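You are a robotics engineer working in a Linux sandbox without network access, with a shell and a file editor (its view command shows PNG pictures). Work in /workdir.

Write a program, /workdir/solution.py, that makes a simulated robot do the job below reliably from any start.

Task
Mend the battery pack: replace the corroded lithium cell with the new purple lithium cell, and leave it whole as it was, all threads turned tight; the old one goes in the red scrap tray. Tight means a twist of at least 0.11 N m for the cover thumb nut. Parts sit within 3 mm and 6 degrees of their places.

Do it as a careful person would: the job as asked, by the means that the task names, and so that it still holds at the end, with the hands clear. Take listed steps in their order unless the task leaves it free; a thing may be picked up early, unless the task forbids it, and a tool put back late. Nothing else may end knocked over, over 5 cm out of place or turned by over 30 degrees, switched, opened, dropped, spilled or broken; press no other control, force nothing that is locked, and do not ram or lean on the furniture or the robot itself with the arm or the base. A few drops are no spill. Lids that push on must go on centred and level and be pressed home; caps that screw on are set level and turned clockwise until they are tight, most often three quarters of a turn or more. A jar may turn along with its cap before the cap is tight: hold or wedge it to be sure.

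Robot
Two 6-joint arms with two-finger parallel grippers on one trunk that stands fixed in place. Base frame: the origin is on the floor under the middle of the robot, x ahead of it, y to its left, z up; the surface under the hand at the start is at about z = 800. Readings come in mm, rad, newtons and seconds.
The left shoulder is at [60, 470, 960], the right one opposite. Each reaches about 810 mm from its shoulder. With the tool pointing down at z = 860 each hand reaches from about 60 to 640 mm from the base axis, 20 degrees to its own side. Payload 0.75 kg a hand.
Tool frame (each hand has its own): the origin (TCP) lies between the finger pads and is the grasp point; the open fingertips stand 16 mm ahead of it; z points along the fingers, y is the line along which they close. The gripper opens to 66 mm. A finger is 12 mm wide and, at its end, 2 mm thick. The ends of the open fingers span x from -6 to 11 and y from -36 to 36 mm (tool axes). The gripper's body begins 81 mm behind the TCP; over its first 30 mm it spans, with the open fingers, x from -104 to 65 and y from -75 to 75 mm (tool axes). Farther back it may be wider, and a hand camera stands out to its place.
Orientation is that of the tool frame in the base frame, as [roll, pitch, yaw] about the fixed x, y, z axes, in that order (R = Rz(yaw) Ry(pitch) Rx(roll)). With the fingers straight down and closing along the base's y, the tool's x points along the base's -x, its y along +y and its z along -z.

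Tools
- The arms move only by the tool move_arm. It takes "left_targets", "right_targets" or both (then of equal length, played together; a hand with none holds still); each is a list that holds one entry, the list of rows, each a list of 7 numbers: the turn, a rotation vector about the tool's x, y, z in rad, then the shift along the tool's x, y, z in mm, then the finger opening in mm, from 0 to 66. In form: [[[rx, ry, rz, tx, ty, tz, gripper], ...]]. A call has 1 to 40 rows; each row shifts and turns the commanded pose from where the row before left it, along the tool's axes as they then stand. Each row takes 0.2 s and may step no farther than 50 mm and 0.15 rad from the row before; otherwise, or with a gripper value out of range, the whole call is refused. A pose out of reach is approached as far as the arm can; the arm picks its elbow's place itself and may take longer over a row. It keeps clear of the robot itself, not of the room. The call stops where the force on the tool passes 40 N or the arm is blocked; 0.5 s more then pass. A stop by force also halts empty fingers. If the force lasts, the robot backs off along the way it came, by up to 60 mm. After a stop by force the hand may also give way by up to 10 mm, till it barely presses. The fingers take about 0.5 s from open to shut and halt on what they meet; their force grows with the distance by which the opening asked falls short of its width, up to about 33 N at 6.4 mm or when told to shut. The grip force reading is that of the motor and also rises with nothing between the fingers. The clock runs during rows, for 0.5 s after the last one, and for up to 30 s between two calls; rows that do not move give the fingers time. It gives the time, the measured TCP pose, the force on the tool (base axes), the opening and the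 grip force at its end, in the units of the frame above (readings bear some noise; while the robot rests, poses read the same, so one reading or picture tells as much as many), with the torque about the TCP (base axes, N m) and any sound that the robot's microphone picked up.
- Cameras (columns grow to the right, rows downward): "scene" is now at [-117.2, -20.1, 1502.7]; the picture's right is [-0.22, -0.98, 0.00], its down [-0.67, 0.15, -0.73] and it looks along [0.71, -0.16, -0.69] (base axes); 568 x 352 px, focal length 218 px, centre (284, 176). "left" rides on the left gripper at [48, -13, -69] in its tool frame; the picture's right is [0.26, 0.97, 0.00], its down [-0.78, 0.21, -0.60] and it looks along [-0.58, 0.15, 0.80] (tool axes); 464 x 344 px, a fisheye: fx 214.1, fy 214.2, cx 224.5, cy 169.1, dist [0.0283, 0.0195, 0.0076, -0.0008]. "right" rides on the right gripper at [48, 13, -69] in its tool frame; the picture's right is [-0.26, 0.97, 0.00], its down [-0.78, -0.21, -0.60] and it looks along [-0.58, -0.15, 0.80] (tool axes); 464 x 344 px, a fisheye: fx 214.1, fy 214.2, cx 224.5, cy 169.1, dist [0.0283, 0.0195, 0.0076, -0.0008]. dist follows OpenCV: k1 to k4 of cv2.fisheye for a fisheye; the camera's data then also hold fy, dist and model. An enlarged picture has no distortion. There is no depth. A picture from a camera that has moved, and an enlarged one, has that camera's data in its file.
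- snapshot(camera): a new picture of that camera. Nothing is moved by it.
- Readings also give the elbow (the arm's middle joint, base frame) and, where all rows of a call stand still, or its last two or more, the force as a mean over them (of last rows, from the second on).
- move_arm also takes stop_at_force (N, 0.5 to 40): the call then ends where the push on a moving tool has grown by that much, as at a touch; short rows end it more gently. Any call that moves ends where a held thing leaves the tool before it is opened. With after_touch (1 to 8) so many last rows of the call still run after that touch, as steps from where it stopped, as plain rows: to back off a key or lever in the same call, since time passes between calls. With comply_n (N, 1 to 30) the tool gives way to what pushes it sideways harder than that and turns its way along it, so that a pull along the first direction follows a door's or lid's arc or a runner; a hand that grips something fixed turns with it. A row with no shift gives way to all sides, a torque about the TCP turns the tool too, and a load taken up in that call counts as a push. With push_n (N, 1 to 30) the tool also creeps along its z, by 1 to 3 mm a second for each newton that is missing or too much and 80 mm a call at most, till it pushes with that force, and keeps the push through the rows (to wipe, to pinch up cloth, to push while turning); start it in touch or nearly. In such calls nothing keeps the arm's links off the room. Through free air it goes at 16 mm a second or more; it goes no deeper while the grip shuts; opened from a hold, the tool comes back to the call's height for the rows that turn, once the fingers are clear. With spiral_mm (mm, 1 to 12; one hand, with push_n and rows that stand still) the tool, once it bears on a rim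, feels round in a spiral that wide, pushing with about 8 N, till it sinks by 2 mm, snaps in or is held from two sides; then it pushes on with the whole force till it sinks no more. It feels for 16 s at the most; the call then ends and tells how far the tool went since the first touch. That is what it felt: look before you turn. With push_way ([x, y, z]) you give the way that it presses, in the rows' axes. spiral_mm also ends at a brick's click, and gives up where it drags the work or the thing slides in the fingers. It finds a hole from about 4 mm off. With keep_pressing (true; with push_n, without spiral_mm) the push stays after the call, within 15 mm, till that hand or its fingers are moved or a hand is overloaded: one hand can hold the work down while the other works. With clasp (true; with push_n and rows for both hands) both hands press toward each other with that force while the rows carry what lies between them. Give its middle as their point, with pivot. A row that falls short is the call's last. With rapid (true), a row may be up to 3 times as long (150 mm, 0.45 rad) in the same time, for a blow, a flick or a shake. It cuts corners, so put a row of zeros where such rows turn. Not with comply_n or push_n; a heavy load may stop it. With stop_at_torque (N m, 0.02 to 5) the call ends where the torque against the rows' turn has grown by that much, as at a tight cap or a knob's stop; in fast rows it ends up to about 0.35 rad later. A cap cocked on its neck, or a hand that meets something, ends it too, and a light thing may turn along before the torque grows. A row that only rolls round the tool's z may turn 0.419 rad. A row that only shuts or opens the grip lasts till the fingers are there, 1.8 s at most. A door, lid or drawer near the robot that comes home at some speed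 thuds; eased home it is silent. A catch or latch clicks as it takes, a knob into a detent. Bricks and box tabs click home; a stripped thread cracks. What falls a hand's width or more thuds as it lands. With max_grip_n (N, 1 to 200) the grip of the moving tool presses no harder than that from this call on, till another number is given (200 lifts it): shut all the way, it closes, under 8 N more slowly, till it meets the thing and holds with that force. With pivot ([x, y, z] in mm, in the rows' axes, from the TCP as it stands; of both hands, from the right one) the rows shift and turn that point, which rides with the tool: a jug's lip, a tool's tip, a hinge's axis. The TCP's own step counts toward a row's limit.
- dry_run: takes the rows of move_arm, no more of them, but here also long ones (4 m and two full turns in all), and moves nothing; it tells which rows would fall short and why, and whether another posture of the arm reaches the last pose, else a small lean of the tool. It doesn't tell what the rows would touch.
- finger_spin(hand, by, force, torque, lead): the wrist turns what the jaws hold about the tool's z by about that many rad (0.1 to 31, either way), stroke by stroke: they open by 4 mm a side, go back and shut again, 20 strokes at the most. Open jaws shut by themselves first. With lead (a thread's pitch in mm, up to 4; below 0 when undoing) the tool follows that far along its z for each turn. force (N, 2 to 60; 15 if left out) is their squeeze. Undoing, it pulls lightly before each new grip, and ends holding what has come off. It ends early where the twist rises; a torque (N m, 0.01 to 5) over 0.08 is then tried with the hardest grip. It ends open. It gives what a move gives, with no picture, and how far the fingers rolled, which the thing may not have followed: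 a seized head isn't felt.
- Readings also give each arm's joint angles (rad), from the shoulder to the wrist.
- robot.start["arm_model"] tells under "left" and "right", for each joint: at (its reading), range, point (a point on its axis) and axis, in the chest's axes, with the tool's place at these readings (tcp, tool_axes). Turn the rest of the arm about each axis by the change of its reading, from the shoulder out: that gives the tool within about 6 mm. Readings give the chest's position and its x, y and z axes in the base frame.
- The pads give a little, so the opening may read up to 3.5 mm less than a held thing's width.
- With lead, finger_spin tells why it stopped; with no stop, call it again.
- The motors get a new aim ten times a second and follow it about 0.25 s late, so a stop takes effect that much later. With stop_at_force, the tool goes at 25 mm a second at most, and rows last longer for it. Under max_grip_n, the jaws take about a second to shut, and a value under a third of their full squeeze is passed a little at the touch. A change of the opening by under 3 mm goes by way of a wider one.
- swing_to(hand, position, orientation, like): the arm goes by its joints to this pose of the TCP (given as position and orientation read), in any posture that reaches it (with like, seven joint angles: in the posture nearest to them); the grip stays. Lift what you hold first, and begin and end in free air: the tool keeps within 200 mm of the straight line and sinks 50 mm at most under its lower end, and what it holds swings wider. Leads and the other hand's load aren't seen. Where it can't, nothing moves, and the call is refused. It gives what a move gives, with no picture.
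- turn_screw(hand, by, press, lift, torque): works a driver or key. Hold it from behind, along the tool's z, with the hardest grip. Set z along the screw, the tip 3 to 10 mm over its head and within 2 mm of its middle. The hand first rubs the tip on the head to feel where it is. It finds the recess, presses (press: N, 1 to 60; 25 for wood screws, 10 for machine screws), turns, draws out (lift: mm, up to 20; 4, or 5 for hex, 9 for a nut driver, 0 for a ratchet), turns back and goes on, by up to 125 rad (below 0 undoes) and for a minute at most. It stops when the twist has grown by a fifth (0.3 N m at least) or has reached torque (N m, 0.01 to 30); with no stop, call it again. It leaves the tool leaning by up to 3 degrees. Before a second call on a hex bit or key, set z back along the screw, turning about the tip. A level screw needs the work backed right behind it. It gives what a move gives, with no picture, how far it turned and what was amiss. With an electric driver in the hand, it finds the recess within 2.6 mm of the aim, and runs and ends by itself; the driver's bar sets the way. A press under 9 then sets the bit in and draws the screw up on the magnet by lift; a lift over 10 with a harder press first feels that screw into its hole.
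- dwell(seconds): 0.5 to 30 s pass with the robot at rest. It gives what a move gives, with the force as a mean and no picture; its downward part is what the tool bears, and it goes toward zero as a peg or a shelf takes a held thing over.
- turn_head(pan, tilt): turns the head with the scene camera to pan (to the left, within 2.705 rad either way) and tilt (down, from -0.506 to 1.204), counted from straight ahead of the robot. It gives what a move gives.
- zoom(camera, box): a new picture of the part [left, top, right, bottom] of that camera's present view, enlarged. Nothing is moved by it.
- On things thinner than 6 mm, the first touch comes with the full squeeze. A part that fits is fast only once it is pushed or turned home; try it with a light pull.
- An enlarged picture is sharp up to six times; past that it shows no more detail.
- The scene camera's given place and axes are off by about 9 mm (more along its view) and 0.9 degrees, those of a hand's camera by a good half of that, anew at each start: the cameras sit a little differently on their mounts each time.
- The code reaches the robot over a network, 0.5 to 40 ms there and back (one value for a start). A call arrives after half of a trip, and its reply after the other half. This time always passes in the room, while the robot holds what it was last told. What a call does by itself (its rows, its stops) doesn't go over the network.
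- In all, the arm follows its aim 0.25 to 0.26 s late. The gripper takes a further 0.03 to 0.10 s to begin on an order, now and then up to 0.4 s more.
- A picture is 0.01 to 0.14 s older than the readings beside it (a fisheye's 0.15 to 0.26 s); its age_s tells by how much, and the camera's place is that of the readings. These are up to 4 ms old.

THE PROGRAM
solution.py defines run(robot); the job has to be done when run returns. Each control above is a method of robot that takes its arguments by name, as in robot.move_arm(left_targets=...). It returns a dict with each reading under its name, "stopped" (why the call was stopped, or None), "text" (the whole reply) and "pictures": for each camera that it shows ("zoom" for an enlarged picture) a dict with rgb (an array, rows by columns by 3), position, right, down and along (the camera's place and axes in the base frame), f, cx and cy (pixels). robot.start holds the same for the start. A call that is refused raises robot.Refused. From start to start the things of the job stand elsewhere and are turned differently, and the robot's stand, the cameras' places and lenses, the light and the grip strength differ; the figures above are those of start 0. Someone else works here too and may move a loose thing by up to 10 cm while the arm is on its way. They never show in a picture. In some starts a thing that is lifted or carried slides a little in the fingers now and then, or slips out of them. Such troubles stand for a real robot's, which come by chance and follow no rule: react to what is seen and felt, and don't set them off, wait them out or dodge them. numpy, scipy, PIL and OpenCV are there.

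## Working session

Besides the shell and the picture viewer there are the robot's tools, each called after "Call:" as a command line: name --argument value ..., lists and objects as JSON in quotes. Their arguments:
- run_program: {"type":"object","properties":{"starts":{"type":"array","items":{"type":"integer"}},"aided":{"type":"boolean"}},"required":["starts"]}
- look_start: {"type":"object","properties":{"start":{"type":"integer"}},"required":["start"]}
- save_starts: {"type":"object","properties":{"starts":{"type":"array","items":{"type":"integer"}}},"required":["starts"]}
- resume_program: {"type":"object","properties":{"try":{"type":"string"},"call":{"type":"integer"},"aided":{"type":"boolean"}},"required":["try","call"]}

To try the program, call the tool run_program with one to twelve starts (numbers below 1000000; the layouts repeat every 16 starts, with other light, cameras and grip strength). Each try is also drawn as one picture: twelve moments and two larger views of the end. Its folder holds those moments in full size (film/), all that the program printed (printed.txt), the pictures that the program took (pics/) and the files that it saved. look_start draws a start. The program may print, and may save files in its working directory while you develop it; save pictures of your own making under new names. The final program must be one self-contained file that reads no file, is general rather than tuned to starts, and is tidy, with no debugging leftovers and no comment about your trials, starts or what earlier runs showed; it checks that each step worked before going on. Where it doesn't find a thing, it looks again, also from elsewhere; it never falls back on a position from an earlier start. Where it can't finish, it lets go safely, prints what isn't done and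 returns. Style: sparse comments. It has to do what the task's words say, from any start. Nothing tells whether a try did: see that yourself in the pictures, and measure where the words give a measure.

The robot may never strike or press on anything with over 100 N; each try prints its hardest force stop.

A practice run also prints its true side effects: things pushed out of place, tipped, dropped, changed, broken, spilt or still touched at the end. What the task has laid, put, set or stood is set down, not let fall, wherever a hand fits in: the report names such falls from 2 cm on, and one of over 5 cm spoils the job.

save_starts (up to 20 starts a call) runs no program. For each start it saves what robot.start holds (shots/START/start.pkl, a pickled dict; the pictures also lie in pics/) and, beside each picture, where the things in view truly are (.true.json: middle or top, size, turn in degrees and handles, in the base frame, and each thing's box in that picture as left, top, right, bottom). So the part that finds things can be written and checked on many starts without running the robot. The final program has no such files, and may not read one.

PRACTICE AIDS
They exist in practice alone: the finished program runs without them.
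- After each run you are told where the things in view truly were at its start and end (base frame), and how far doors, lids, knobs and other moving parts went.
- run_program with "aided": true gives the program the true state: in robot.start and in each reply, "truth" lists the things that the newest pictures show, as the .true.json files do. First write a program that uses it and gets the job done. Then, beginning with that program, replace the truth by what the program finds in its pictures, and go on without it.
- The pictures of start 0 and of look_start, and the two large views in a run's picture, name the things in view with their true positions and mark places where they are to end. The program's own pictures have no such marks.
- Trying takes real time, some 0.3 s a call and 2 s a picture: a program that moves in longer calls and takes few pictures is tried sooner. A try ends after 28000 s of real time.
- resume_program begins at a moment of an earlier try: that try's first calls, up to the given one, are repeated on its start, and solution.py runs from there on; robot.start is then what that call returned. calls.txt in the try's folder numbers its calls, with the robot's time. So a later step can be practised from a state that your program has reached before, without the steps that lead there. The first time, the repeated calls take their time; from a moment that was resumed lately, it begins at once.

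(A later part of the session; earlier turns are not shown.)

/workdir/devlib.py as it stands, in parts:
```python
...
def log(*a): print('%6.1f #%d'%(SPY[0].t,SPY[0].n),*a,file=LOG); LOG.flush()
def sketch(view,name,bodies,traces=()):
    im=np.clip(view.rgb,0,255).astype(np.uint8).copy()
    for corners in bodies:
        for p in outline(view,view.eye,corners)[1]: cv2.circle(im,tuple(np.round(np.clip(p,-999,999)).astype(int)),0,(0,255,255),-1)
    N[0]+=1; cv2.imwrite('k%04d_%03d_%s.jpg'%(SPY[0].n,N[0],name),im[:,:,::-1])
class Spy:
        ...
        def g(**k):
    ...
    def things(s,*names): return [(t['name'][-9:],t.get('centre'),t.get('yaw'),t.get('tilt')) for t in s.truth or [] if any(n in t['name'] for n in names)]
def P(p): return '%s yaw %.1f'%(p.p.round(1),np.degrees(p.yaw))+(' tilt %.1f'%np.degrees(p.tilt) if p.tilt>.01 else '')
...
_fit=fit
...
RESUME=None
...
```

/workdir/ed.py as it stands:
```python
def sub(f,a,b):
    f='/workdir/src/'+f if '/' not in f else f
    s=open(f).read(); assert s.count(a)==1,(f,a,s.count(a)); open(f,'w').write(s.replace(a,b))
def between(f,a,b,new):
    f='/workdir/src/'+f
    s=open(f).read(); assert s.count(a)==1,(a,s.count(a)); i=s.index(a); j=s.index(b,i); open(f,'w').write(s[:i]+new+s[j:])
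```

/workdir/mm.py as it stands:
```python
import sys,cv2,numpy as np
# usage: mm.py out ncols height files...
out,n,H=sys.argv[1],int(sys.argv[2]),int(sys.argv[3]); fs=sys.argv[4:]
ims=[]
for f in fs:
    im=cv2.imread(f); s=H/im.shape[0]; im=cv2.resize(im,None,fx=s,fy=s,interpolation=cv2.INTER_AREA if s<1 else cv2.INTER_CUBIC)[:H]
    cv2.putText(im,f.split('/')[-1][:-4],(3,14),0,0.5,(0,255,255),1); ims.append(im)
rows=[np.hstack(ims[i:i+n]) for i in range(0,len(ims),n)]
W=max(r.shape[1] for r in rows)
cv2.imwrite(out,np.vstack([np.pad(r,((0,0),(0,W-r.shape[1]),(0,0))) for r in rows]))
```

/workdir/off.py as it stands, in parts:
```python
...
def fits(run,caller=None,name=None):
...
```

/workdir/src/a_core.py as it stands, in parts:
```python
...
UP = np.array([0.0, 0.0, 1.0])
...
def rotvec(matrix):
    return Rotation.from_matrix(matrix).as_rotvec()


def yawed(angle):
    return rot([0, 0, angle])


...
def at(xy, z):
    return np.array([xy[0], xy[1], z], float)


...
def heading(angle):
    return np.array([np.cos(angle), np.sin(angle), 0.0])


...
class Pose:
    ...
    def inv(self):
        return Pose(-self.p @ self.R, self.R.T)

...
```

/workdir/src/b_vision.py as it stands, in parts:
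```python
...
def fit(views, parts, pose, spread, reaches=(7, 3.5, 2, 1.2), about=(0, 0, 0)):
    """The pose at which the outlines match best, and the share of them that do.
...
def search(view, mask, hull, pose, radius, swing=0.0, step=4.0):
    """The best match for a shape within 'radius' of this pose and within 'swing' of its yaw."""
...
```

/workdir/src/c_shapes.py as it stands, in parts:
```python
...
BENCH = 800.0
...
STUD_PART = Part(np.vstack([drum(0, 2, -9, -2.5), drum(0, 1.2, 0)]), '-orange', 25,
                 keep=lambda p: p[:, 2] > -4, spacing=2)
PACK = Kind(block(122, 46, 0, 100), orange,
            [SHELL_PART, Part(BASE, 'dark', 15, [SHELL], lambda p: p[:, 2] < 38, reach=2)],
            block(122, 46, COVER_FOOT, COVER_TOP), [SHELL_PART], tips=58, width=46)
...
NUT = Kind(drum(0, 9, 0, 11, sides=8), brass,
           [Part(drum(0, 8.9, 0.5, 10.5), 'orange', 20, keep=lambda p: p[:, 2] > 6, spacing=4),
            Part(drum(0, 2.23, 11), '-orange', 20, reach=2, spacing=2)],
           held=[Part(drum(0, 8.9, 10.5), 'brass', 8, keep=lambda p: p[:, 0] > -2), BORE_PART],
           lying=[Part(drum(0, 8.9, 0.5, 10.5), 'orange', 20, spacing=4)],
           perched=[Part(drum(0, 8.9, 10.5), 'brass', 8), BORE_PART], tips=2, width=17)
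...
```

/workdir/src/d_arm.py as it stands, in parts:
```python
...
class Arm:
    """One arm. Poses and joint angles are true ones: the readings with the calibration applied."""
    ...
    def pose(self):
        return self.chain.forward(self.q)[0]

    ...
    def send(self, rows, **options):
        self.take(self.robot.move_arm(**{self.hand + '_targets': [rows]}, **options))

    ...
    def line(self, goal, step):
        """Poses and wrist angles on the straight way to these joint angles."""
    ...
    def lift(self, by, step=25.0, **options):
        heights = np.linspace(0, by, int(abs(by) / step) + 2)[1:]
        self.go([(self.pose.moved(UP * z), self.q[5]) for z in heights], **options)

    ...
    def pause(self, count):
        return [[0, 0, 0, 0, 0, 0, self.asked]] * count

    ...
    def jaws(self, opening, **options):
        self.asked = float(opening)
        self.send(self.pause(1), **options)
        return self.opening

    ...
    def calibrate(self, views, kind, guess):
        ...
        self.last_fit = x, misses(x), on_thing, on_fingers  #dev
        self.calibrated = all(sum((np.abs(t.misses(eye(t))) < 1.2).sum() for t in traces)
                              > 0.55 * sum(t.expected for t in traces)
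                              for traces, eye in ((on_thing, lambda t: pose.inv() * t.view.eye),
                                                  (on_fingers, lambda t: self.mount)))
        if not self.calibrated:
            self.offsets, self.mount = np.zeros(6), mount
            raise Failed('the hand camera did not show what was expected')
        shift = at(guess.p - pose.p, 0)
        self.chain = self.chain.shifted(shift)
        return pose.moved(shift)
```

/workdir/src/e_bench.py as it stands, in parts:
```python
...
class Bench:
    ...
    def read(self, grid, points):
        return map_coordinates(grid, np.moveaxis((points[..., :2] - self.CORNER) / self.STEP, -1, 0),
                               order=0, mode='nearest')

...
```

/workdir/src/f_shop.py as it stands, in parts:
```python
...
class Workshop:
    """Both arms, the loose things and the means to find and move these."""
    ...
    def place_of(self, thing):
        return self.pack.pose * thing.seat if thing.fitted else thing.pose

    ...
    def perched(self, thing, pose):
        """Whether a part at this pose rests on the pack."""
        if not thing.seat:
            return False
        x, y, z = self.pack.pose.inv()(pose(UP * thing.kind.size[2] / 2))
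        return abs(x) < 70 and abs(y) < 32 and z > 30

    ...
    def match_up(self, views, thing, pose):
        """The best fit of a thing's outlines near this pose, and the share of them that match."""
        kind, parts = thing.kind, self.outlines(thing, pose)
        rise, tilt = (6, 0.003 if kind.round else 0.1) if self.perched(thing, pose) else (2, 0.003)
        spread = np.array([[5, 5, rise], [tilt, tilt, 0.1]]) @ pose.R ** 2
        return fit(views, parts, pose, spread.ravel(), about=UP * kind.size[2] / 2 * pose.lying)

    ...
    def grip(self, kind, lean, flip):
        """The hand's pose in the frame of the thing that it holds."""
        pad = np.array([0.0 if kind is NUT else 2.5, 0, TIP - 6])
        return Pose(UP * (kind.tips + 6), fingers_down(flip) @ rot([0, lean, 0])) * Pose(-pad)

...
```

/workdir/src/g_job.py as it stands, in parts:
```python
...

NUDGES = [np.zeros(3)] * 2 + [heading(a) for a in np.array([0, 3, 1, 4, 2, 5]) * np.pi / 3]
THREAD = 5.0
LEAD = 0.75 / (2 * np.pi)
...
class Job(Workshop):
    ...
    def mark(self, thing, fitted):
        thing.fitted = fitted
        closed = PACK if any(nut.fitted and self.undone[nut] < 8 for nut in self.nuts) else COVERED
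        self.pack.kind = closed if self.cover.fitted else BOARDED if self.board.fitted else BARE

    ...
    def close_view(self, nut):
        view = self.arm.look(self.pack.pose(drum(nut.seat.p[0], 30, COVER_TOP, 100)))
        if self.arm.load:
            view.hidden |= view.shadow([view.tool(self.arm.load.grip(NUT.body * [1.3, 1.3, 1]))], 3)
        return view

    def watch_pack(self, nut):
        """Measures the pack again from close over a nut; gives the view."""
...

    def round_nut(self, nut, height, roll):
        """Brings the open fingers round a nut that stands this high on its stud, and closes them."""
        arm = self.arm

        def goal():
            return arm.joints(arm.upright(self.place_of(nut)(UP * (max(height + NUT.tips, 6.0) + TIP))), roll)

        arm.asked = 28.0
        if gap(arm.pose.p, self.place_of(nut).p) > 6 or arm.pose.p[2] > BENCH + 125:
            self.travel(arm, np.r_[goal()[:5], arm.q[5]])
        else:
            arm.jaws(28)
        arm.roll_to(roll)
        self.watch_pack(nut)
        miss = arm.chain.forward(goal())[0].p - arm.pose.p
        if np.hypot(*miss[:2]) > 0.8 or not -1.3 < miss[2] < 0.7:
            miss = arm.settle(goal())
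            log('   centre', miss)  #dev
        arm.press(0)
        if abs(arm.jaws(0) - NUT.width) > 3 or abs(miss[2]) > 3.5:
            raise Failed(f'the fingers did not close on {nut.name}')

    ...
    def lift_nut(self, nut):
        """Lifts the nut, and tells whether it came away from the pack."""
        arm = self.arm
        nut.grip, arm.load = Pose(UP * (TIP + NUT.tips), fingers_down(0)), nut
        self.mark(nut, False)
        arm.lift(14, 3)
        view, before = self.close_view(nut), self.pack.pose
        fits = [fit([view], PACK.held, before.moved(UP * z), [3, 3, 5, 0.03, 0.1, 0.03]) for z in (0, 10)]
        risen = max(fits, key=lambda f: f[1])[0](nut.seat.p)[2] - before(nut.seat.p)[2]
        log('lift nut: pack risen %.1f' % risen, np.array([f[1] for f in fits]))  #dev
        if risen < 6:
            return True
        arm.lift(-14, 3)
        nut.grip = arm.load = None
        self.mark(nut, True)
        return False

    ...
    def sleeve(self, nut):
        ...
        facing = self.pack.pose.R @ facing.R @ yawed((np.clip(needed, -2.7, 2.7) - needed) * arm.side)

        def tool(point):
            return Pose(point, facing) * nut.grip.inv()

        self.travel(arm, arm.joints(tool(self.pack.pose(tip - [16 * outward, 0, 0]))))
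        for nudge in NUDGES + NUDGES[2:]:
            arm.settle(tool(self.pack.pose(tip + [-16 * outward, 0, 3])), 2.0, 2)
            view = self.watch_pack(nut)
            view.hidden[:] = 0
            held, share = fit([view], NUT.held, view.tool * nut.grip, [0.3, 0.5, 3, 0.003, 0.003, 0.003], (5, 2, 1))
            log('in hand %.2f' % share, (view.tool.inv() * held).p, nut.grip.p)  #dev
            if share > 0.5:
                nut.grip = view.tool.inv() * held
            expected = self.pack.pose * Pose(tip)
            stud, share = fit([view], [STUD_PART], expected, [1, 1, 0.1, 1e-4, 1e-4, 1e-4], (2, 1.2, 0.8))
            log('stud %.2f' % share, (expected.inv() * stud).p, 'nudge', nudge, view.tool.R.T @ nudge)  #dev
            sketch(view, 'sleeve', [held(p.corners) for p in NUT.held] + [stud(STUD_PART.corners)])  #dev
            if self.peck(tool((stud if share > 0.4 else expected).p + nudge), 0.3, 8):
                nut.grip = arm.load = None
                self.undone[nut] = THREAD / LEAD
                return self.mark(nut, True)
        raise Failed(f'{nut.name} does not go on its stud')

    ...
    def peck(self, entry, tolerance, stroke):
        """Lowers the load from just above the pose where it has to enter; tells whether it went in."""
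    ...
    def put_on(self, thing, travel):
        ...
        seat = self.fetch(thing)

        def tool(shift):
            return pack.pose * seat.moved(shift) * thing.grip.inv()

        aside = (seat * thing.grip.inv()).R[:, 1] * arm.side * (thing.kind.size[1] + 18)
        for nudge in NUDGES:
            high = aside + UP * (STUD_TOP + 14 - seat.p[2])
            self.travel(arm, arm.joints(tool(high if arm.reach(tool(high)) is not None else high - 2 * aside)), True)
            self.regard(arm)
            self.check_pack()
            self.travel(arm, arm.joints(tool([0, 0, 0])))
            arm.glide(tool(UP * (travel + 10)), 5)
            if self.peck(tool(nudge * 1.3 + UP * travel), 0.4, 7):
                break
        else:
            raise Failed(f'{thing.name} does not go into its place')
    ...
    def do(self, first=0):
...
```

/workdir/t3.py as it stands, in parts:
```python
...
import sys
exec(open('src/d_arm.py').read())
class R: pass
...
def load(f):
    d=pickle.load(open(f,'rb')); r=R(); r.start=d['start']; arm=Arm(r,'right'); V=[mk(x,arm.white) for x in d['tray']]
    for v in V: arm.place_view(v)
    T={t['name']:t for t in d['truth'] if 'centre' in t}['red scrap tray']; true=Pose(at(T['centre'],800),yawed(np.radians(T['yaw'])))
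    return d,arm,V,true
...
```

View /tmp/a.png

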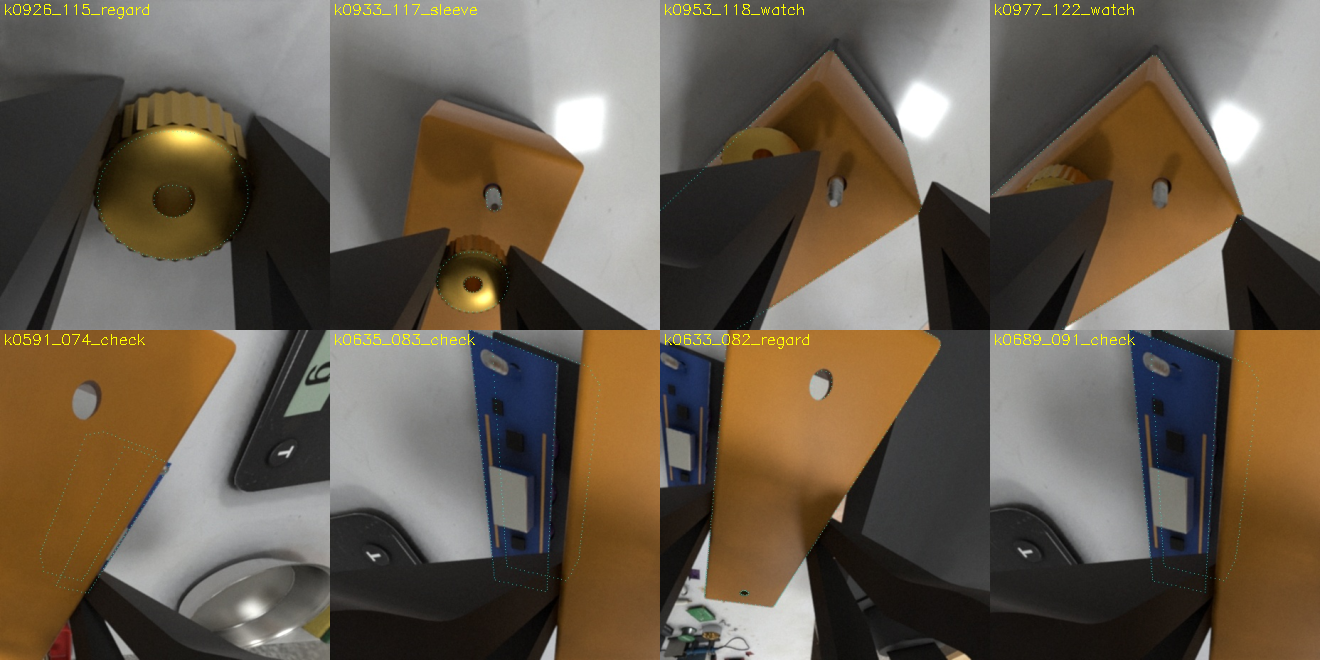

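```bash
cd /workdir && cat > /tmp/p.py <<'E'
import glob,re
for r in sorted(glob.glob('runs/03[012]*')):
    L=[l.rstrip() for l in open(r+'/log.txt')]
    out=[];cur=''
    for i,l in enumerate(L):
        if ' == ' in l: step=l.split('== ')[1]
        if 'calibrated left' in l: out.append('calz '+l.split(']')[0].split()[-1])
        m=re.search(r'in hand \S+ \[(.*?)\]',l)
        if m: g=m[1]
        m=re.search(r'peck.*depth (\S+) drift \[(.*?)\]',l)
        if m and 'nut' in step:
            nx=[x for x in L[i+1:i+2] if 'run z' in x]
            out.append('g[%s] d%s (%s) %s'%(' '.join('%.1f'%float(v) for v in g.split()),m[1],' '.join('%.1f'%float(v) for v in m[2].split()),' '.join(nx[0].split()[3:7]) if nx else 'X'))
    print(r[5:],' | '.join(out))
E
python3 /tmp/p.py; cat > /tmp/p2.py <<'E'
import glob,re
for r in sorted(glob.glob('runs/03[012]*')):
    out={}
    for l in open(r+'/log.txt'):
        if ' == ' in l: step=l.split('== ')[1].split()[-1]
        m=re.search(r'peck.*depth (\S+) drift \[(.*?)\]',l)
        if m and step in('cell','board','cover'): out.setdefault(step,[]).append(m[1])
    print(r[5:],out)
E
python3 /tmp/p2.py
```

```text
030_start32 calz 798.8 | g[-1.8 0.4 18.6] d5.8 (0.3 0.1) z 4.9 op 15.6 | g[0.3 0.2 18.1] d5.5 (0.1 0.2) z 5.6 op 15.6
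030_start33 calz 799.7 | calz 800.7 | g[-1.6 0.3 17.7] d6.9 (-0.8 0.2) z 3.7 op 15.6 | g[-1.9 0.3 18.1] d6.2 (0.7 -0.6) z 4.5 op 15.6
030_start34 calz 799.3 | g[-1.8 0.4 18.2] d6.0 (-0.5 -0.5) z 4.9 op 16.5 | g[-1.9 0.3 17.6] d6.3 (1.3 0.5) z 3.1 op 15.6
030_start36 calz 797.9 | g[-2.8 0.2 18.8] d5.9 (0.1 -0.4) z 5.7 op 15.7 | g[-1.0 0.1 18.9] d5.2 (0.3 0.0) z 5.6 op 15.7
031_start35 calz 798.9 | calz 799.9 | g[-0.9 0.2 18.9] d1.3 (0.9 -1.5) X | g[-0.9 0.2 19.0] d1.4 (0.6 -0.1) X | g[-1.0 0.2 19.1] d1.6 (0.4 -0.5) X | g[-1.0 0.2 19.1] d1.6 (1.1 -0.7) X | g[-1.0 0.2 19.1] d1.6 (1.1 -1.7) X | g[-1.0 0.2 19.1] d1.8 (0.6 -1.1) X | g[-1.0 0.2 19.1] d6.4 (-0.1 0.0) z 4.8 op 15.5 | g[-1.1 0.1 17.8] d5.5 (0.5 0.4) z 4.9 op 15.5
031_start37 calz 798.8 | calz 799.9 | g[-1.5 0.4 18.8] d6.3 (-0.8 -0.9) z 5.3 op 15.6 | g[-2.3 0.4 19.4] d6.8 (-0.1 0.4) z 4.3 op 15.6
031_start38 calz 798.5 | calz 798.8 | g[-1.4 0.2 17.9] d5.4 (0.1 0.1) z 4.0 op 16.7 | g[-1.3 0.2 18.1] d5.6 (-0.4 0.2) z 5.3 op 15.7
031_start39 calz 799.8 | g[-1.9 0.2 18.2] d-4.0 (-0.1 -0.5) X | g[-2.0 0.3 18.5] d1.4 (0.9 -0.9) X | g[-2.1 0.3 18.6] d1.7 (0.9 -1.2) X | g[-2.1 0.3 18.6] d1.4 (0.6 -1.6) X | g[-2.2 0.4 18.7] d1.5 (0.1 -1.4) X | g[-2.2 0.3 18.7] d1.5 (0.8 -0.9) X | g[-2.2 0.3 18.7] d6.3 (-0.0 -0.2) z 4.3 op 15.6 | g[-1.1 0.4 18.0] d5.9 (0.1 -0.9) z 4.8 op 15.6
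031_start42 calz 799.2 | g[-2.6 0.2 19.0] d1.9 (0.4 -1.4) X | g[-2.6 0.2 19.0] d1.8 (0.4 -1.5) X | g[-2.7 0.3 19.2] d1.7 (0.6 -1.0) X | g[-2.6 0.2 19.1] d6.2 (0.3 0.3) z 4.5 op 15.6 | g[-0.1 0.1 18.9] d5.7 (-0.7 -0.1) z 5.8 op 15.6
031_start45 calz 798.9 | calz 798.2 | g[-2.1 0.0 19.1] d5.3 (0.2 0.6) z 5.5 op 15.5 | g[-0.2 0.2 19.1] d5.9 (0.2 1.0) z 5.8 op 16.9
031_start46 calz 799.3 | calz 799.4 | g[-2.0 0.3 17.1] d1.3 (0.3 -1.1) X | g[-2.0 0.3 17.2] d1.5 (0.2 -1.1) X | g[-1.9 0.2 16.9] d1.6 (0.5 -1.7) X | g[-1.8 0.2 16.6] d5.7 (0.7 0.4) z 2.9 op 15.6 | g[-1.6 0.2 17.5] d5.6 (0.9 0.6) z 5.1 op 15.6
031_start47 calz 799.6 | calz 800.4 | g[-1.0 0.1 17.4] d0.6 (1.8 -1.2) X | g[-1.0 0.1 17.3] d5.3 (0.3 0.8) z 4.9 op 15.6 | g[-1.0 0.2 17.3] d6.3 (0.7 1.1) z 3.7 op 15.6
032_start40 calz 797.5 | g[-3.1 0.7 20.0] d7.0 (-0.3 -0.6) z 5.8 op 16.0 | g[-2.0 0.9 21.5] d4.0 (0.8 -0.7) z 10.3 op 15.6
032_start41 calz 799.3 | g[-0.8 0.2 18.0] d5.6 (1.0 -0.6) z 5.5 op 15.5 | g[-2.6 0.5 19.0] d4.5 (0.6 -0.9) z 3.8 op 15.5
032_start43 calz 798.3 | g[0.1 0.2 19.8] d5.6 (-0.3 0.0) z 6.0 op 15.6 | g[-3.8 0.5 20.8] d3.5 (0.3 -0.0) z 6.1 op 15.8
032_start44 calz 798.2 | g[-2.0 0.7 20.7] d2.7 (1.2 -0.5) X | g[-1.8 0.6 20.5] d2.1 (2.5 -0.0) X | g[-1.7 0.5 20.3] d2.0 (2.1 -0.1) X | g[-1.6 0.5 20.2] d6.9 (1.0 -1.2) z 6.0 op 15.7 | g[-0.1 0.5 19.3] d2.7 (1.2 -1.2) X | g[-0.1 0.4 18.8] d6.8 (0.8 0.5) z 4.1 op 16.8
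030_start32 {}
030_start33 {}
030_start34 {}
030_start36 {}
031_start35 {}
031_start37 {}
031_start38 {}
031_start39 {}
031_start42 {}
031_start45 {}
031_start46 {}
031_start47 {}
032_start40 {'cell': ['7.3'], 'board': ['7.5'], 'cover': ['-0.2', '-0.2', '0.2', '0.1', '7.1']}
032_start41 {'cell': ['0.6', '0.2', '0.0', '-0.0', '6.8'], 'board': ['7.2'], 'cover': ['8.0']}
032_start43 {'cell': ['7.2'], 'board': ['7.2'], 'cover': ['7.2']}
032_start44 {'cell': ['7.6'], 'board': ['7.4'], 'cover': ['6.6']}
```

```bash
cd /workdir && cat > /tmp/p2.py <<'E'
import glob,re
for r in sorted(glob.glob('runs/03[012]*')):
    out=[];cur=[]
    for l in open(r+'/log.txt'):
        m=re.search(r'peck.*depth (\S+) drift \[(.*?)\]',l)
        if m: cur.append(m[1])
        m=re.search(r'seated the (\w+)',l)
        if m: out.append(m[1]+':'+','.join(cur)); cur=[]
    print(r[5:],out)
E
python3 /tmp/p2.py; awk '$1>560 && $1<680' runs/032_start41/log.txt | grep -v shows | cut -c1-180; ls runs/032_start41 | awk -F_ '/^k/{n=substr($1,2)+0; if(n>490&&n<575)print}'
```

```text
030_start32 ['new:7.4', 'contact:8.1', 'cover:6.7']
030_start33 ['new:6.2', 'contact:7.0', 'cover:7.2']
030_start34 ['new:7.1', 'contact:7.7', 'cover:7.0']
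030_start36 ['new:7.3', 'contact:7.0', 'cover:7.2']
031_start35 ['new:7.1', 'contact:7.0', 'cover:6.9']
031_start37 ['new:6.8', 'contact:7.6', 'cover:6.7']
031_start38 ['new:6.8', 'contact:7.0', 'cover:6.7']
031_start39 ['new:7.2', 'contact:7.8', 'cover:6.8']
031_start42 ['new:6.9', 'contact:6.5', 'cover:6.9']
031_start45 ['new:7.0', 'contact:7.3', 'cover:7.0']
031_start46 ['new:7.4', 'contact:7.4', 'cover:7.3']
031_start47 ['new:6.7', 'contact:7.0', 'cover:6.8']
032_start40 ['new:7.3', 'contact:7.5', 'cover:-0.2,-0.2,0.2,0.1,7.1']
032_start41 ['new:0.6,0.2,0.0,-0.0,6.8', 'contact:7.2', 'cover:8.0']
032_start43 ['new:7.2', 'contact:7.2', 'cover:7.2']
032_start44 ['new:7.6', 'contact:7.4', 'cover:6.6']
 564.5 #473 survey the pack [325.3  63.7 798.7] yaw -46.3 tilt 1.1 the scrap tray [ 363.8 -146.6  799.2] yaw 91.6 the new cell [284.7 -49.2 800. ] yaw 67.8 the cover [358.4 278.6 8
 573.8 #480 sight left the pack [324.3  65.5 798.4] yaw -46.1 tilt 1.3 share [0.79 0.79 0.79 0.42 0.52 0.57 0.4 ] moved [-1.08  1.82 -0.36]
 582.3 #489 sight left the new cell [290.  -54.3 798.9] yaw 67.6 share [0.93 0.93 0.93] moved [ 5.25 -5.12 -1.12]
 587.5 #493 confirm the new cell 0.96 [ 0.8   0.56 -0.16]
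 590.3 #496 grasp the new cell miss [ 0.46  0.4  -0.66] q [ 1.16  0.88  0.85  0.01  1.42 -0.01] lean 0.01
 598.1 #503 regard the new cell share 0.99 [-0.3   0.15 -3.14] [-0.03  0.67  0.14] grip [ 3.48  0.15 66.42]
 598.9 #505 check pack 0.97 [-1.27 -0.61  0.03] -0.1
 612.2 #517    peck miss [-0.04  0.2   0.43] depth 0.6 drift [ 1.48 -0.92]
 616.8 #522 regard the new cell share 0.98 [-2.62 -0.41  0.45] [-0.47  2.65  0.08] grip [ 6.1  -0.27 65.94]
 617.6 #524 check pack 0.97 [-0.71  0.96 -0.  ] -0.0
 628.8 #533    peck miss [0.35 0.06 0.88] depth 0.2 drift [ 1.99 -1.89]
 633.5 #538 regard the new cell share 0.99 [-2.91 -0.22  0.38] [-0.19  3.   -0.05] grip [ 8.98 -0.5  65.39]
 634.3 #540 check pack 0.94 [-0.8   1.3   0.03] -0.0
 642.3 #545    peck miss [ 0.09  0.31 -0.66] depth 0.0 drift [ 1.11 -1.75]
 646.9 #550 regard the new cell share 0.98 [-1.87  0.09  0.26] [ 0.08  1.9  -0.1 ] grip [10.82 -0.41 64.92]
 647.8 #552 check pack 0.95 [-0.21  0.21  0.04] -0.0
 658.9 #561    peck miss [-0.09  0.16 -0.06] depth -0.0 drift [ 2.3  -2.22]
 663.6 #566 regard the new cell share 0.96 [-3.36  0.05  0.4 ] [ 0.08  3.42 -0.29] grip [14.08 -0.36 64.04]
 664.4 #568 check pack 1.00 [-0.45  0.78  0.  ] 0.1
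 675.6 #577    peck miss [-0.16 -0.36  0.07] depth 6.8 drift [0.68 0.3 ]
 678.9 #578 seated the new cell proud 0.2
k0493_060_confirm.jpg
k0503_061_regard.jpg
k0505_062_check.jpg
k0522_063_regard.jpg
k0524_064_check.jpg
k0538_065_regard.jpg
k0540_066_check.jpg
k0550_067_regard.jpg
k0552_068_check.jpg
k0566_069_regard.jpg
k0568_070_check.jpg
```

```bash
cd /workdir && grep -n -A32 "def sight" old/src_031/f_shop.py; grep -n -A22 "def grasp" old/src_031/f_shop.py; grep -h "sight left the pack" runs/031_start3[57]/log.txt | cut -c1-120 | head -30;  grep -h "sight left the pack" runs/032_start41/log.txt | cut -c1-120
```

```text
116:    def sight(self, arm, thing):
117-        """Measures a thing's pose with the hand's camera, from two opposite sides; gives the views."""
118-        kind = thing.kind
119-        for attempt in range(3):
120-            middle = thing.pose(UP * kind.size[2] / 2)
121-            stance = arm.facing(middle, max(100.0, BENCH + 140 - middle[2]))
122-            across = 0.0 if kind.round else wrap(stance.yaw - thing.pose.yaw, np.pi) * arm.side
123-            rolls = sorted(np.clip(wrap(np.array([1, -1]) * np.pi / 2 - across), -2.8, 2.8),
124-                           key=lambda roll: abs(roll - arm.read[5]))
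125-            arm.asked = 66.0
126-            self.travel(arm, arm.joints(stance, arm.read[5]), True)
127-            views = []
128-            for roll in rolls:
129-                arm.roll_to(roll)
130-                views.append(arm.look(thing.pose(kind.body), 20))
131-            guesses = [thing.pose] + [self.shows(view, thing, 24) for view in views]
132-            spread = [5, 5, 2, 0.003, 0.003, 0.1]
133-            fits = [fit(views, kind.parts, pose, spread) for pose in guesses if pose]
134-            pose, share = max(fits, key=lambda f: f[1])
135-            if share < 0.8 and not kind.round:
136-                fits += [fit(views, kind.parts, pose * Pose([x, 0, 0]), spread) for x in (-24, -12, 12, 24)]
137-                pose, share = max(fits, key=lambda f: f[1])
138-            log('sight', arm.hand, thing.name, P(pose), 'share', np.array([f[1] for f in fits]), 'moved', pose.p - thing.pose.p)  #dev
139-            for v in views: sketch(v, 'sight', [pose(p.corners) for p in kind.parts])  #dev
140-            if share > 0.6:
141-                self.relocate(thing, pose)
142-                return views
143-            if attempt or not self.seek(arm.look(), thing):
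144-                self.survey(thing)
145-        raise Failed(f'{thing.name} was not found')
146-
147-    def regard(self, arm, spread=(3, 1, 3, 0.02, 0.1, 0.02)):
148-        """Measures how the held thing sits in the fingers; gives the view."""
266:    def grasp(self, arm, thing, source, grip):
267-        tool, whole = source * grip, self.pack if thing.fitted else thing
268-        lowest = tool(hand_points(0)[0])[:, 2].min()
269-        tool = tool.moved(UP * max(0.0, BENCH + 1.5 - lowest))
270-        q = arm.joints(tool)
271-        arm.asked = min(66.0, thing.kind.width + 20)
272-        self.travel(arm, q)
273-        arm.glide(tool.moved(UP * max(10.0, whole.top + 8 - lowest)), 16)
274-        self.confirm(arm, whole)
275-        arm.glide(tool.moved(UP * 10), 8)
276-        blocked = arm.pose.p[2] > tool.p[2] + 17
277-        miss = tool.p - arm.pose.p if blocked else arm.settle(q, 0.5 if thing.kind is NUT else 0.8, 4)
278-        log('grasp', thing.name, 'miss', miss, 'q', q, 'lean %.2f' % (np.pi - tool.tilt))  #dev
279-        if np.linalg.norm(miss) > 3.5:
280-            arm.lift(10)
281-            raise Failed(f'the fingers did not get round {thing.name}')
282-        self.hold(arm, thing, source)
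283-
284-    def hold(self, arm, thing, pose):
285-        arm.press(0)
286-        if abs(arm.jaws(0) - thing.kind.width) > 3.5:
287-            raise Failed(f'the fingers did not close on {thing.name}')
288-        grip = arm.pose.inv() * pose
  44.4 #43 sight left the pack [474.3  82.7 799. ] yaw -71.7 share [0.9 0.9 0.9] moved [-0.27  0.3   0.12]
 108.2 #104 sight left the pack [408.8 170.  800. ] yaw -71.3 share [0.89 0.89 0.89] moved [-0.08 -0.11  0.12]
 266.2 #236 sight left the pack [407.3 169.5 800. ] yaw -73.0 share [0.89 0.89 0.89] moved [-1.66 -0.41  0.07]
 411.9 #354 sight left the pack [409.5 172.7 800.4] yaw -68.2 share [0.89 0.89 0.89] moved [1.15 0.93 0.33]
 448.1 #383 sight left the pack [409.2 172.4 800.2] yaw -68.5 share [0.89 0.89 0.1 ] moved [-0.3  -0.22 -0.25]
 484.8 #412 sight left the pack [408.2 173.5 799. ] yaw -68.7 share [0.81 0.81 0.81] moved [-1.    1.06 -1.14]
 614.3 #517 sight left the pack [407.2 174.3 799.2] yaw -68.3 share [0.82 0.82 0.82] moved [-0.98  0.79  0.23]
 671.2 #567 sight left the pack [407.4 174.3 799.5] yaw -68.3 share [0.83 0.83 0.83] moved [ 0.25 -0.75  0.2 ]
 723.5 #613 sight left the pack [407.2 174.6 800.2] yaw -68.1 share [0.89 0.89 0.08] moved [ 0.15 -0.13  0.69]
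 773.3 #657 sight left the pack [407.7 173.8 800. ] yaw -67.7 share [0.88 0.88 0.88] moved [ 0.39 -0.64 -0.14]
1008.5 #895 sight left the pack [407.9 173.5 799.8] yaw -68.9 share [0.89 0.89 0.89] moved [-0.5  -0.23 -0.23]
1233.1 #1119 sight left the pack [368.7 169.3 800. ] yaw -109.4 share [0.89 0.89 0.89] moved [-0.29  0.2  -0.19]
1284.4 #1172 sight left the pack [368.9 168.8 799.9] yaw -110.4 share [0.89 0.89 0.89] moved [-0.11  0.09 -0.14]
1290.8 #1179 sight left the pack [369.  168.7 799.8] yaw -110.4 share [0.88 0.88 0.88] moved [ 0.17 -0.08 -0.01]
  44.2 #44 sight left the pack [402.2  40.4 799.4] yaw 56.5 share [0.87 0.87 0.87] moved [ 0.15 -0.11  0.58]
 104.2 #104 sight left the pack [353.3  76.1 799.9] yaw 56.2 share [0.88 0.88 0.88] moved [-0.06 -0.09  0.03]
 236.3 #208 sight left the pack [353.3  76.6 799.7] yaw 56.8 share [0.88 0.88 0.88] moved [-0.49  0.22 -0.4 ]
 379.0 #324 sight left the pack [352.7  78.4 799.5] yaw 55.1 share [0.88 0.88 0.88] moved [-0.33  0.27 -0.34]
 417.7 #357 sight left the pack [352.6  78.2 800.1] yaw 55.2 share [0.85 0.85 0.12] moved [-0.06 -0.12  0.63]
 453.6 #386 sight left the pack [352.7  78.4 799.4] yaw 55.2 share [0.82 0.82 0.82] moved [ 0.07  0.13 -0.68]
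 606.2 #520 sight left the pack [352.6  79.  799.3] yaw 55.5 share [0.83 0.83 0.83] moved [-0.1   0.68 -0.06]
 658.4 #562 sight left the pack [352.4  78.9 799. ] yaw 55.5 share [0.82 0.82 0.82] moved [-0.24 -0.84 -0.34]
 714.7 #609 sight left the pack [352.4  79.  800.1] yaw 55.7 tilt 0.7 share [0.85 0.85 0.1 ] moved [-0.07 -0.47  1.08]
 767.6 #653 sight left the pack [352.3  78.9 799.5] yaw 55.8 share [0.88 0.88 0.59] moved [-0.4  -0.26 -0.52]
1007.8 #896 sight left the pack [352.5  82.5 799.8] yaw 55.2 share [0.88 0.88 0.88] moved [-0.33 -0.28  0.08]
1186.8 #1074 sight left the pack [351.1  83.  799.6] yaw 52.2 tilt 0.7 share [0.88 0.88 0.88] moved [-0.74  0.37 -0.34]
1221.6 #1110 sight left the pack [347.6  86.5 799.8] yaw 46.1 tilt 0.7 share [0.87 0.87 0.87] moved [0.03 0.18 0.05]
1227.7 #1117 sight left the pack [347.6  86.3 799.9] yaw 46.1 tilt 0.7 share [0.86 0.86 0.86] moved [ 0.02 -0.11  0.16]
  49.3 #46 sight left the pack [324.9  48.7 798.9] yaw -56.2 tilt 0.8 share [0.87 0.87 0.87] moved [-0.58 -0.41 -0.45]
 204.1 #174 sight left the pack [322.4  50.1 799.1] yaw -54.8 tilt 1.0 share [0.85 0.85 0.85] moved [-1.11  0.26  0.11]
 347.5 #287 sight left the pack [326.9  62.7 799.6] yaw -45.7 tilt 0.7 share [0.87 0.87 0.87] moved [-0.51 -0.08  0.26]
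 384.7 #316 sight left the pack [326.7  62.3 799.2] yaw -45.7 tilt 0.9 share [0.87 0.87 0.14] moved [-0.15 -0.38 -0.38]
 421.1 #345 sight left the pack [325.3  63.7 798.7] yaw -46.3 tilt 1.1 share [0.83 0.83 0.83] moved [-1.4   1.43 -0.45]
 573.8 #480 sight left the pack [324.3  65.5 798.4] yaw -46.1 tilt 1.3 share [0.79 0.79 0.79 0.42 0.52 0.57 0.4 ] moved 
 695.0 #591 sight left the pack [321.1  69.1 798.4] yaw -46.2 tilt 1.4 share [0.81 0.81 0.81] moved [ 0.23  0.89 -0.02]
 752.4 #643 sight left the pack [321.1  69.  799.1] yaw -46.3 tilt 1.3 share [0.86 0.86 0.86] moved [ 0.46 -0.08  0.63]
 803.9 #688 sight left the pack [320.9  68.4 799.1] yaw -46.3 tilt 0.8 share [0.86 0.86 0.85] moved [ 0.42  0.34 -0.06]
1011.4 #884 sight left the pack [322.7  70.4 799.2] yaw -45.7 share [0.87 0.87 0.87] moved [-0.34 -0.28  0.06]
1208.9 #1075 sight left the pack [317.   73.1 799.3] yaw -49.8 share [0.87 0.87 0.87] moved [-0.46 -0.48 -0.18]
1242.1 #1105 sight left the pack [316.7  73.1 799.2] yaw -50.0 share [0.87 0.87 0.87] moved [-0.94 -0.63 -0.14]
1248.3 #1112 sight left the pack [316.7  73.2 799.3] yaw -50.0 share [0.87 0.87 0.87] moved [0.05 0.07 0.09]
1276.7 #1140 sight left the pack [322.1  49.5 799.3] yaw -57.8 share [0.87 0.87 0.87] moved [-1.55 -0.5  -0.73]
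```

```bash
cd /workdir && cat > /tmp/q.py <<'E'
exec(open('/workdir/off.py').read())
for run,ns,zent in (('032_start41',(480,505,568),42),('032_start40',(612,635,689),98)):
    lev=None
    for r in fits(run,('sight','check_pack')):
        if r.n not in ns or not r.name.startswith(('BARE','BOARDED')): continue
        if r.caller=='sight':
            if lev is not None: continue
            lev,sh=_fit(r.views,r.parts,Pose(r.pose.p,yawed(r.pose.yaw)),r.spread)
            free,sf=_fit(r.views,r.parts,Pose(r.pose.p,yawed(r.pose.yaw)),[5,5,2,.05,.05,.1])
            print(run,'sight',P(r.result),r.share,'| lev',P(lev),sh,'| free',P(free),sf,np.degrees(rotvec(yawed(-free.yaw)@free.R)))
        elif r.reaches==((7,3.5,2,1.2),(0,0,0)) or r.reaches[0]==(7,3.5,2,1.2):
            a,sh=_fit(r.views,r.parts,Pose(at(r.pose.p,lev.p[2]),yawed(r.pose.yaw)),r.spread)
            b,sb=_fit(r.views,r.parts,Pose(at(r.pose.p,lev.p[2]),yawed(r.pose.yaw)),[3,3,2,5e-4,5e-4,.05])
            c,sc=_fit(r.views,r.parts,Pose(at(r.pose.p,lev.p[2]),yawed(r.pose.yaw)),[3,3,2,.02,.02,.05])
            e=UP*zent
            print('   check',r.n,P(r.result),'%.2f'%r.share,'lev',r.result.inv()(a(e))-e,'%.2f'%sh,'zfree',r.result.inv()(b(e))-e,'%.2f'%sb,'all',r.result.inv()(c(e))-e,'%.2f'%sc)
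E
python3 /tmp/q.py; R=runs/032_start41; python3 mm.py /tmp/a.png 4 330 $R/k0480* $R/k0503* $R/k0505*; grep -h calibrated runs/032*/log.txt | cut -c1-200
```

```text
032_start41 sight [324.3  65.5 798.4] yaw -46.1 tilt 1.3 0.7934782608695652 | lev [324.5  65.6 798.4] yaw -46.2 tilt 0.7 0.8138297872340425 | free [324.2  65.4 798.5] yaw -46.1 tilt 1.8 0.7900552486187845 [-1.77  0.12  0.  ]
   check 505 [323.   64.9 798.4] yaw -46.2 tilt 1.3 0.97 lev [-0.03 -0.23 -0.02] 0.89 zfree [-0.36 -0.97 -3.44] 0.94 all [0.63 0.31 4.99] 0.88
   check 568 [320.8  68.2 798.5] yaw -46.2 tilt 1.3 1.00 lev [-0.11 -0.32 -0.1 ] 0.99 zfree [ 1.61 -0.94 -3.3 ] 0.98 all [-0.28  0.03  0.13] 1.00
032_start40 sight [356.1  41.8 797.6] yaw 65.7 tilt 0.7 0.8763636363636363 | lev [356.2  41.8 797.5] yaw 65.7 0.8727272727272727 | free [356.1  41.9 797.6] yaw 65.7 tilt 0.7 0.8768115942028986 [ 0.69 -0.19  0.  ]
   check 635 [356.3  41.5 797.6] yaw 66.0 tilt 0.7 0.97 lev [ 0.02  0.32 -0.02] 0.97 zfree [0.13 0.72 0.93] 0.95 all [-0.34  0.93  0.34] 1.00
   check 689 [355.7  41.7 797.7] yaw 66.6 tilt 0.6 0.95 lev [ 0.06  0.25 -0.17] 0.95 zfree [0.13 0.61 0.65] 0.94 all [-0.22  0.84  0.24] 1.00
  35.5 #36 calibrated left [359.6  40.7 797.5] yaw 70.4 [ 0.14  0.23  0.12 -0.92  0.88 -1.02] [-5.95  0.57  9.48] [ 53.3  463.28 960.  ] share 0.86
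 494.2 #418 calibrated right [ 297.5 -169.3  799.6] yaw 90.1 [-0.03 -0.29  0.21  0.65  2.79 -3.92] [ 5.4  -6.15 -0.9 ] [  57.79 -474.79  960.  ] share 0.74
  34.7 #36 calibrated left [325.5  49.1 799.3] yaw -56.2 [-0.05  0.13 -0.35 -2.07  2.08 -1.37] [-5.1   3.02  0.38] [ 69.58 462.97 960.  ] share 0.71
 477.2 #397 calibrated right [ 363.8 -146.3  799.2] yaw 91.5 [-0.09 -0.31  0.3   1.6   0.99  5.39] [-0.6  -0.01 -5.27] [  68.99 -469.51  960.  ] share 0.80
  31.6 #36 calibrated left [305.8 197.3 798.3] yaw -78.2 [-0.02  0.34 -0.06 -1.43  1.09  0.3 ] [ 0.56 -2.95 -5.57] [ 66.53 466.88 960.  ] share 0.83
  33.9 #36 calibrated left [337.2 161.7 798.2] yaw 84.0 [-0.24 -0.41  0.88  2.61  0.4  -0.6 ] [-3.42 -1.35  9.88] [ 84.44 475.6  959.8 ] share 0.83
 464.4 #388 calibrated right [332.2 -98.7 801.9] yaw 23.8 [ 0.02  0.27 -0.61 -2.64 -0.86  1.69] [-4.16 -0.01  4.35] [  62.83 -467.29  959.8 ] share 0.85
```

View /tmp/a.png

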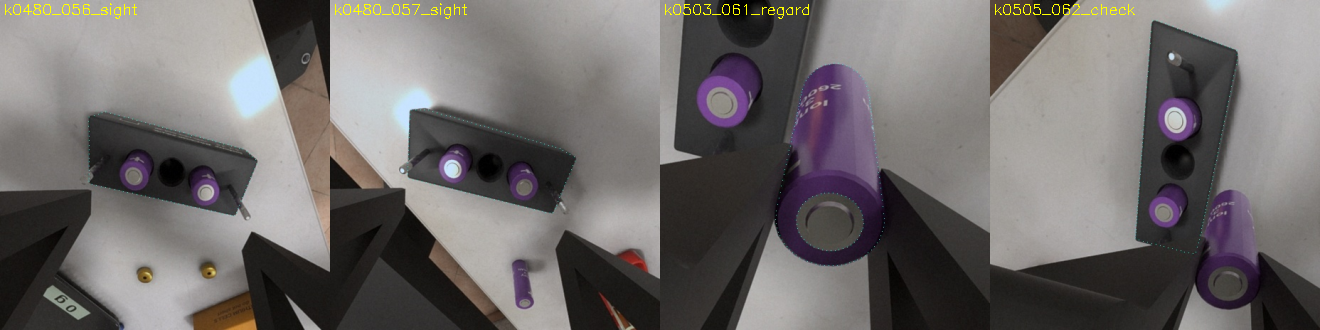

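```bash
cd /workdir && cat > /tmp/e7.py <<'E'
import sys; sys.path.insert(0,'/workdir')
from ed import *
sub('d_arm.py',"shift = at(guess.p - pose.p, 0)","shift = at(guess.p, BENCH) - pose.p")
sub('f_shop.py',"max(0.0, BENCH + 1.5 - lowest))","max(0.0, whole.pose(whole.kind.body)[:, 2].min() + 1.5 - lowest))")
sub('f_shop.py',"""        spread = np.array([[5, 5, rise], [tilt, tilt, 0.1]]) @ pose.R ** 2
""","""        if not (pose.lying or self.perched(thing, pose)):
            pose = Pose(pose.p, yawed(pose.yaw))
        spread = np.array([[5, 5, rise], [tilt, tilt, 0.1]]) @ pose.R ** 2
""")
sub('g_job.py',"[heading(a) for a in np.array([0, 3, 1, 4, 2, 5]) * np.pi / 3]","[heading(a) for a in np.array([3, 9, 1, 7, 5, 11]) * np.pi / 6]")
sub('g_job.py',"else high - 2 * aside)), True)","else high - 2.7 * aside)), True)")
between('g_job.py',"            view = self.watch_pack(nut)\n            view.hidden[:] = 0","            expected = self.pack.pose * Pose(tip)","""            view = self.watch_pack(nut)
            self.watch_nut(view, nut)
""")
sub('g_job.py',"""            if self.peck(tool((stud if share > 0.4 else expected).p + nudge), 0.3, 8):
                nut.grip = arm.load = None
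                self.undone[nut] = THREAD / LEAD
                return self.mark(nut, True)
""","""            entry = tool((stud if share > 0.4 else expected).p + nudge)
            if self.peck(entry, 0.3, 8):
                if self.height_of(nut) < THREAD + 2:
                    nut.grip = arm.load = None
                    return self.mark(nut, True)
                arm.lift(12, 4)
""")
sub('g_job.py',"""    def round_nut(self""",'''    def watch_nut(self, view, nut):
        """Measures how the held nut sits in the fingers."""
        view.hidden[:] = 0
        held, share = fit([view], NUT.held, view.tool * nut.grip, [0.3, 0.5, 3, 0.003, 0.003, 0.003], (5, 2, 1))
        log('in hand %.2f' % share, (view.tool.inv() * held).p, nut.grip.p)  #dev
        sketch(view, 'nut', [held(p.corners) for p in NUT.held])  #dev
        if share > 0.5:
            nut.grip = view.tool.inv() * held

    def height_of(self, nut):
        """How high the held nut is over its seat, as the camera sees both."""
        view = self.close_view(nut)
        pack = fit([view], PACK.held, self.pack.pose, [3, 3, 4, 5e-4, 5e-4, 0.1], about=nut.seat.p)[0]
        self.watch_nut(view, nut)
        log('nut height %.1f' % ((view.tool * nut.grip).p[2] - pack(nut.seat.p)[2]), pack.inv()((view.tool * nut.grip).p) - nut.seat.p)  #dev
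        return (view.tool * nut.grip).p[2] - pack(nut.seat.p)[2]

    def round_nut(self''')
sub('g_job.py',"[held(p.corners) for p in NUT.held] + [stud(STUD_PART.corners)])","[stud(STUD_PART.corners)])")
sub('g_job.py',"""        if abs(arm.jaws(0) - NUT.width) > 3 or abs(miss[2]) > 3.5:
""","""        if arm.jaws(0) < NUT.width / 2:
            nut.pose, nut.fallen = self.place_of(nut), True
            self.mark(nut, False)
        if abs(arm.opening - NUT.width) > 3 or abs(miss[2]) > 3.5:
""")
sub('g_job.py',"""        thing.fitted = fitted
""","""        if thing.kind is NUT and fitted and not thing.fitted:
            self.undone[thing] = THREAD / LEAD
        thing.fitted = fitted
""")
sub('g_job.py',"""        nut.grip = arm.load = None
        self.mark(nut, True)
        return False""","""        nut.grip = arm.load = None
        self.mark(nut, True)
        return False""")
E
python3 /tmp/e7.py && cat > x_drop.py <<'E'
# dev: emulate slips
import json
DROPS={}
_go=Arm.go
def go(s,line,**o):
    t=s.load
    if t is not None and getattr(s,'travelling',False) and len(line)>3:
        key='%s/%d'%(t.name,STEP[0])
        share=DROPS.pop(key,None)
        if share is not None:
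            k=max(1,int(len(line)*share)); _go(s,line[:k],**o)
            log('DROP',key,share,P(s.pose*t.grip))
            s.robot.move_arm(**{s.hand+'_targets':[[[0,0,0,0,0,0,min(66,t.kind.width+8)],[0,0,0,0,3,0,min(66,t.kind.width+8)],[0,0,0,0,-3,0,min(66,t.kind.width+8)]]]})
            if t.kind.size[2]>40:
                s.robot.move_arm(**{s.hand+'_targets':[[[0,0,0,0,0,-40,min(66,t.kind.width+8)]]]}); s.aim=s.aim*Pose([0,0,-40])
                r=s.robot.move_arm(**{s.hand+'_targets':[[[0,0,0,0,0,0,0]]]}); s.aim=s.aim
            s.send(s.pause(3)); log('NOT DROPPED'); return _go(s,line[k:],**o)
    return _go(s,line,**o)
Arm.go=go
_travel=Workshop.travel
def travel(s,arm,*a,**k):
    arm.travelling=True
    try: return _travel(s,arm,*a,**k)
    finally: arm.travelling=False
Workshop.travel=travel
STEP=[0]
_cp=checkpoint
def checkpoint(job,k): STEP[0]=k; _cp(job,k)
_rec=Job.recover
def recover(s):
    try: _rec(s)
    finally: log('TRUTH',SPY[0].things('case','lithium','contact','cover'))
Job.recover=recover
def main(job,k):
    key=tuple(np.round(SPY[0].start['left_position']).astype(int)) if not RESUME else None
    DROPS.update(PLANS[PICK(key)]); log('PLAN',key,DROPS)
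    job.do(k)
E
python3 - <<'E'
import pickle,glob,numpy as np
for s in sorted(glob.glob('/workdir/shots/*'),key=lambda p:int(p.split('/')[-1])):
    d=pickle.load(open(s+'/start.pkl','rb')); print(s.split('/')[-1],np.round(d['left_position']),end='; ')
E
grep -h -m1 "CHECKPOINT 7" runs/031_start37/log.txt | cut -c1-600; python3 -c "
import json,glob
f=sorted(glob.glob('/workdir/runs/031_start37/pics/*true.json'))
print(len(f)); print(open(f[40]).read()[:900] if f else '')"
```

```text
0 [ 305.  180. 1122.]; 1 [ 310.  171. 1054.]; 2 [ 296.  195. 1094.]; 3 [ 310.  170. 1055.]; 4 [ 347.   59. 1028.]; 5 [ 317.  157. 1029.]; 6 [ 318.  153. 1029.]; 7 [ 341.   92. 1029.]; 8 [ 360.  212. 1029.]; 9 [ 316.  157. 1028.]; 10 [ 284.   53. 1050.]; 11 [ 345.  493. 1096.]; 12 [ 371.  307. 1051.]; 13 [ 397.  228. 1029.]; 14 [ 276.   84. 1081.]; 15 [ 343.   83. 1028.];  644.7 #552 CHECKPOINT 7 call 552 cpu 27 [('tery case', [359.0, 83.0, 849.0], -124.0, 0), ('hium cell', [373.0, 102.0, 838.0], -124.0, 0), ('hium cell', [359.0, 82.0, 838.0], -61.0, 0), ('hium cell', [346.0, 63.0, 838.0], -124.0, 0), ('ery cover', [365.0, 327.0, 823.0], -30.0, 0), ('thumb nut', [285.0, 180.0, 805.0], 113.0, 0), ('thumb nut', [343.0, 234.0, 805.0], 114.0, 0), ('hium cell', [320.0, -91.0, 836.0], -88.0, 0)]
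0
```

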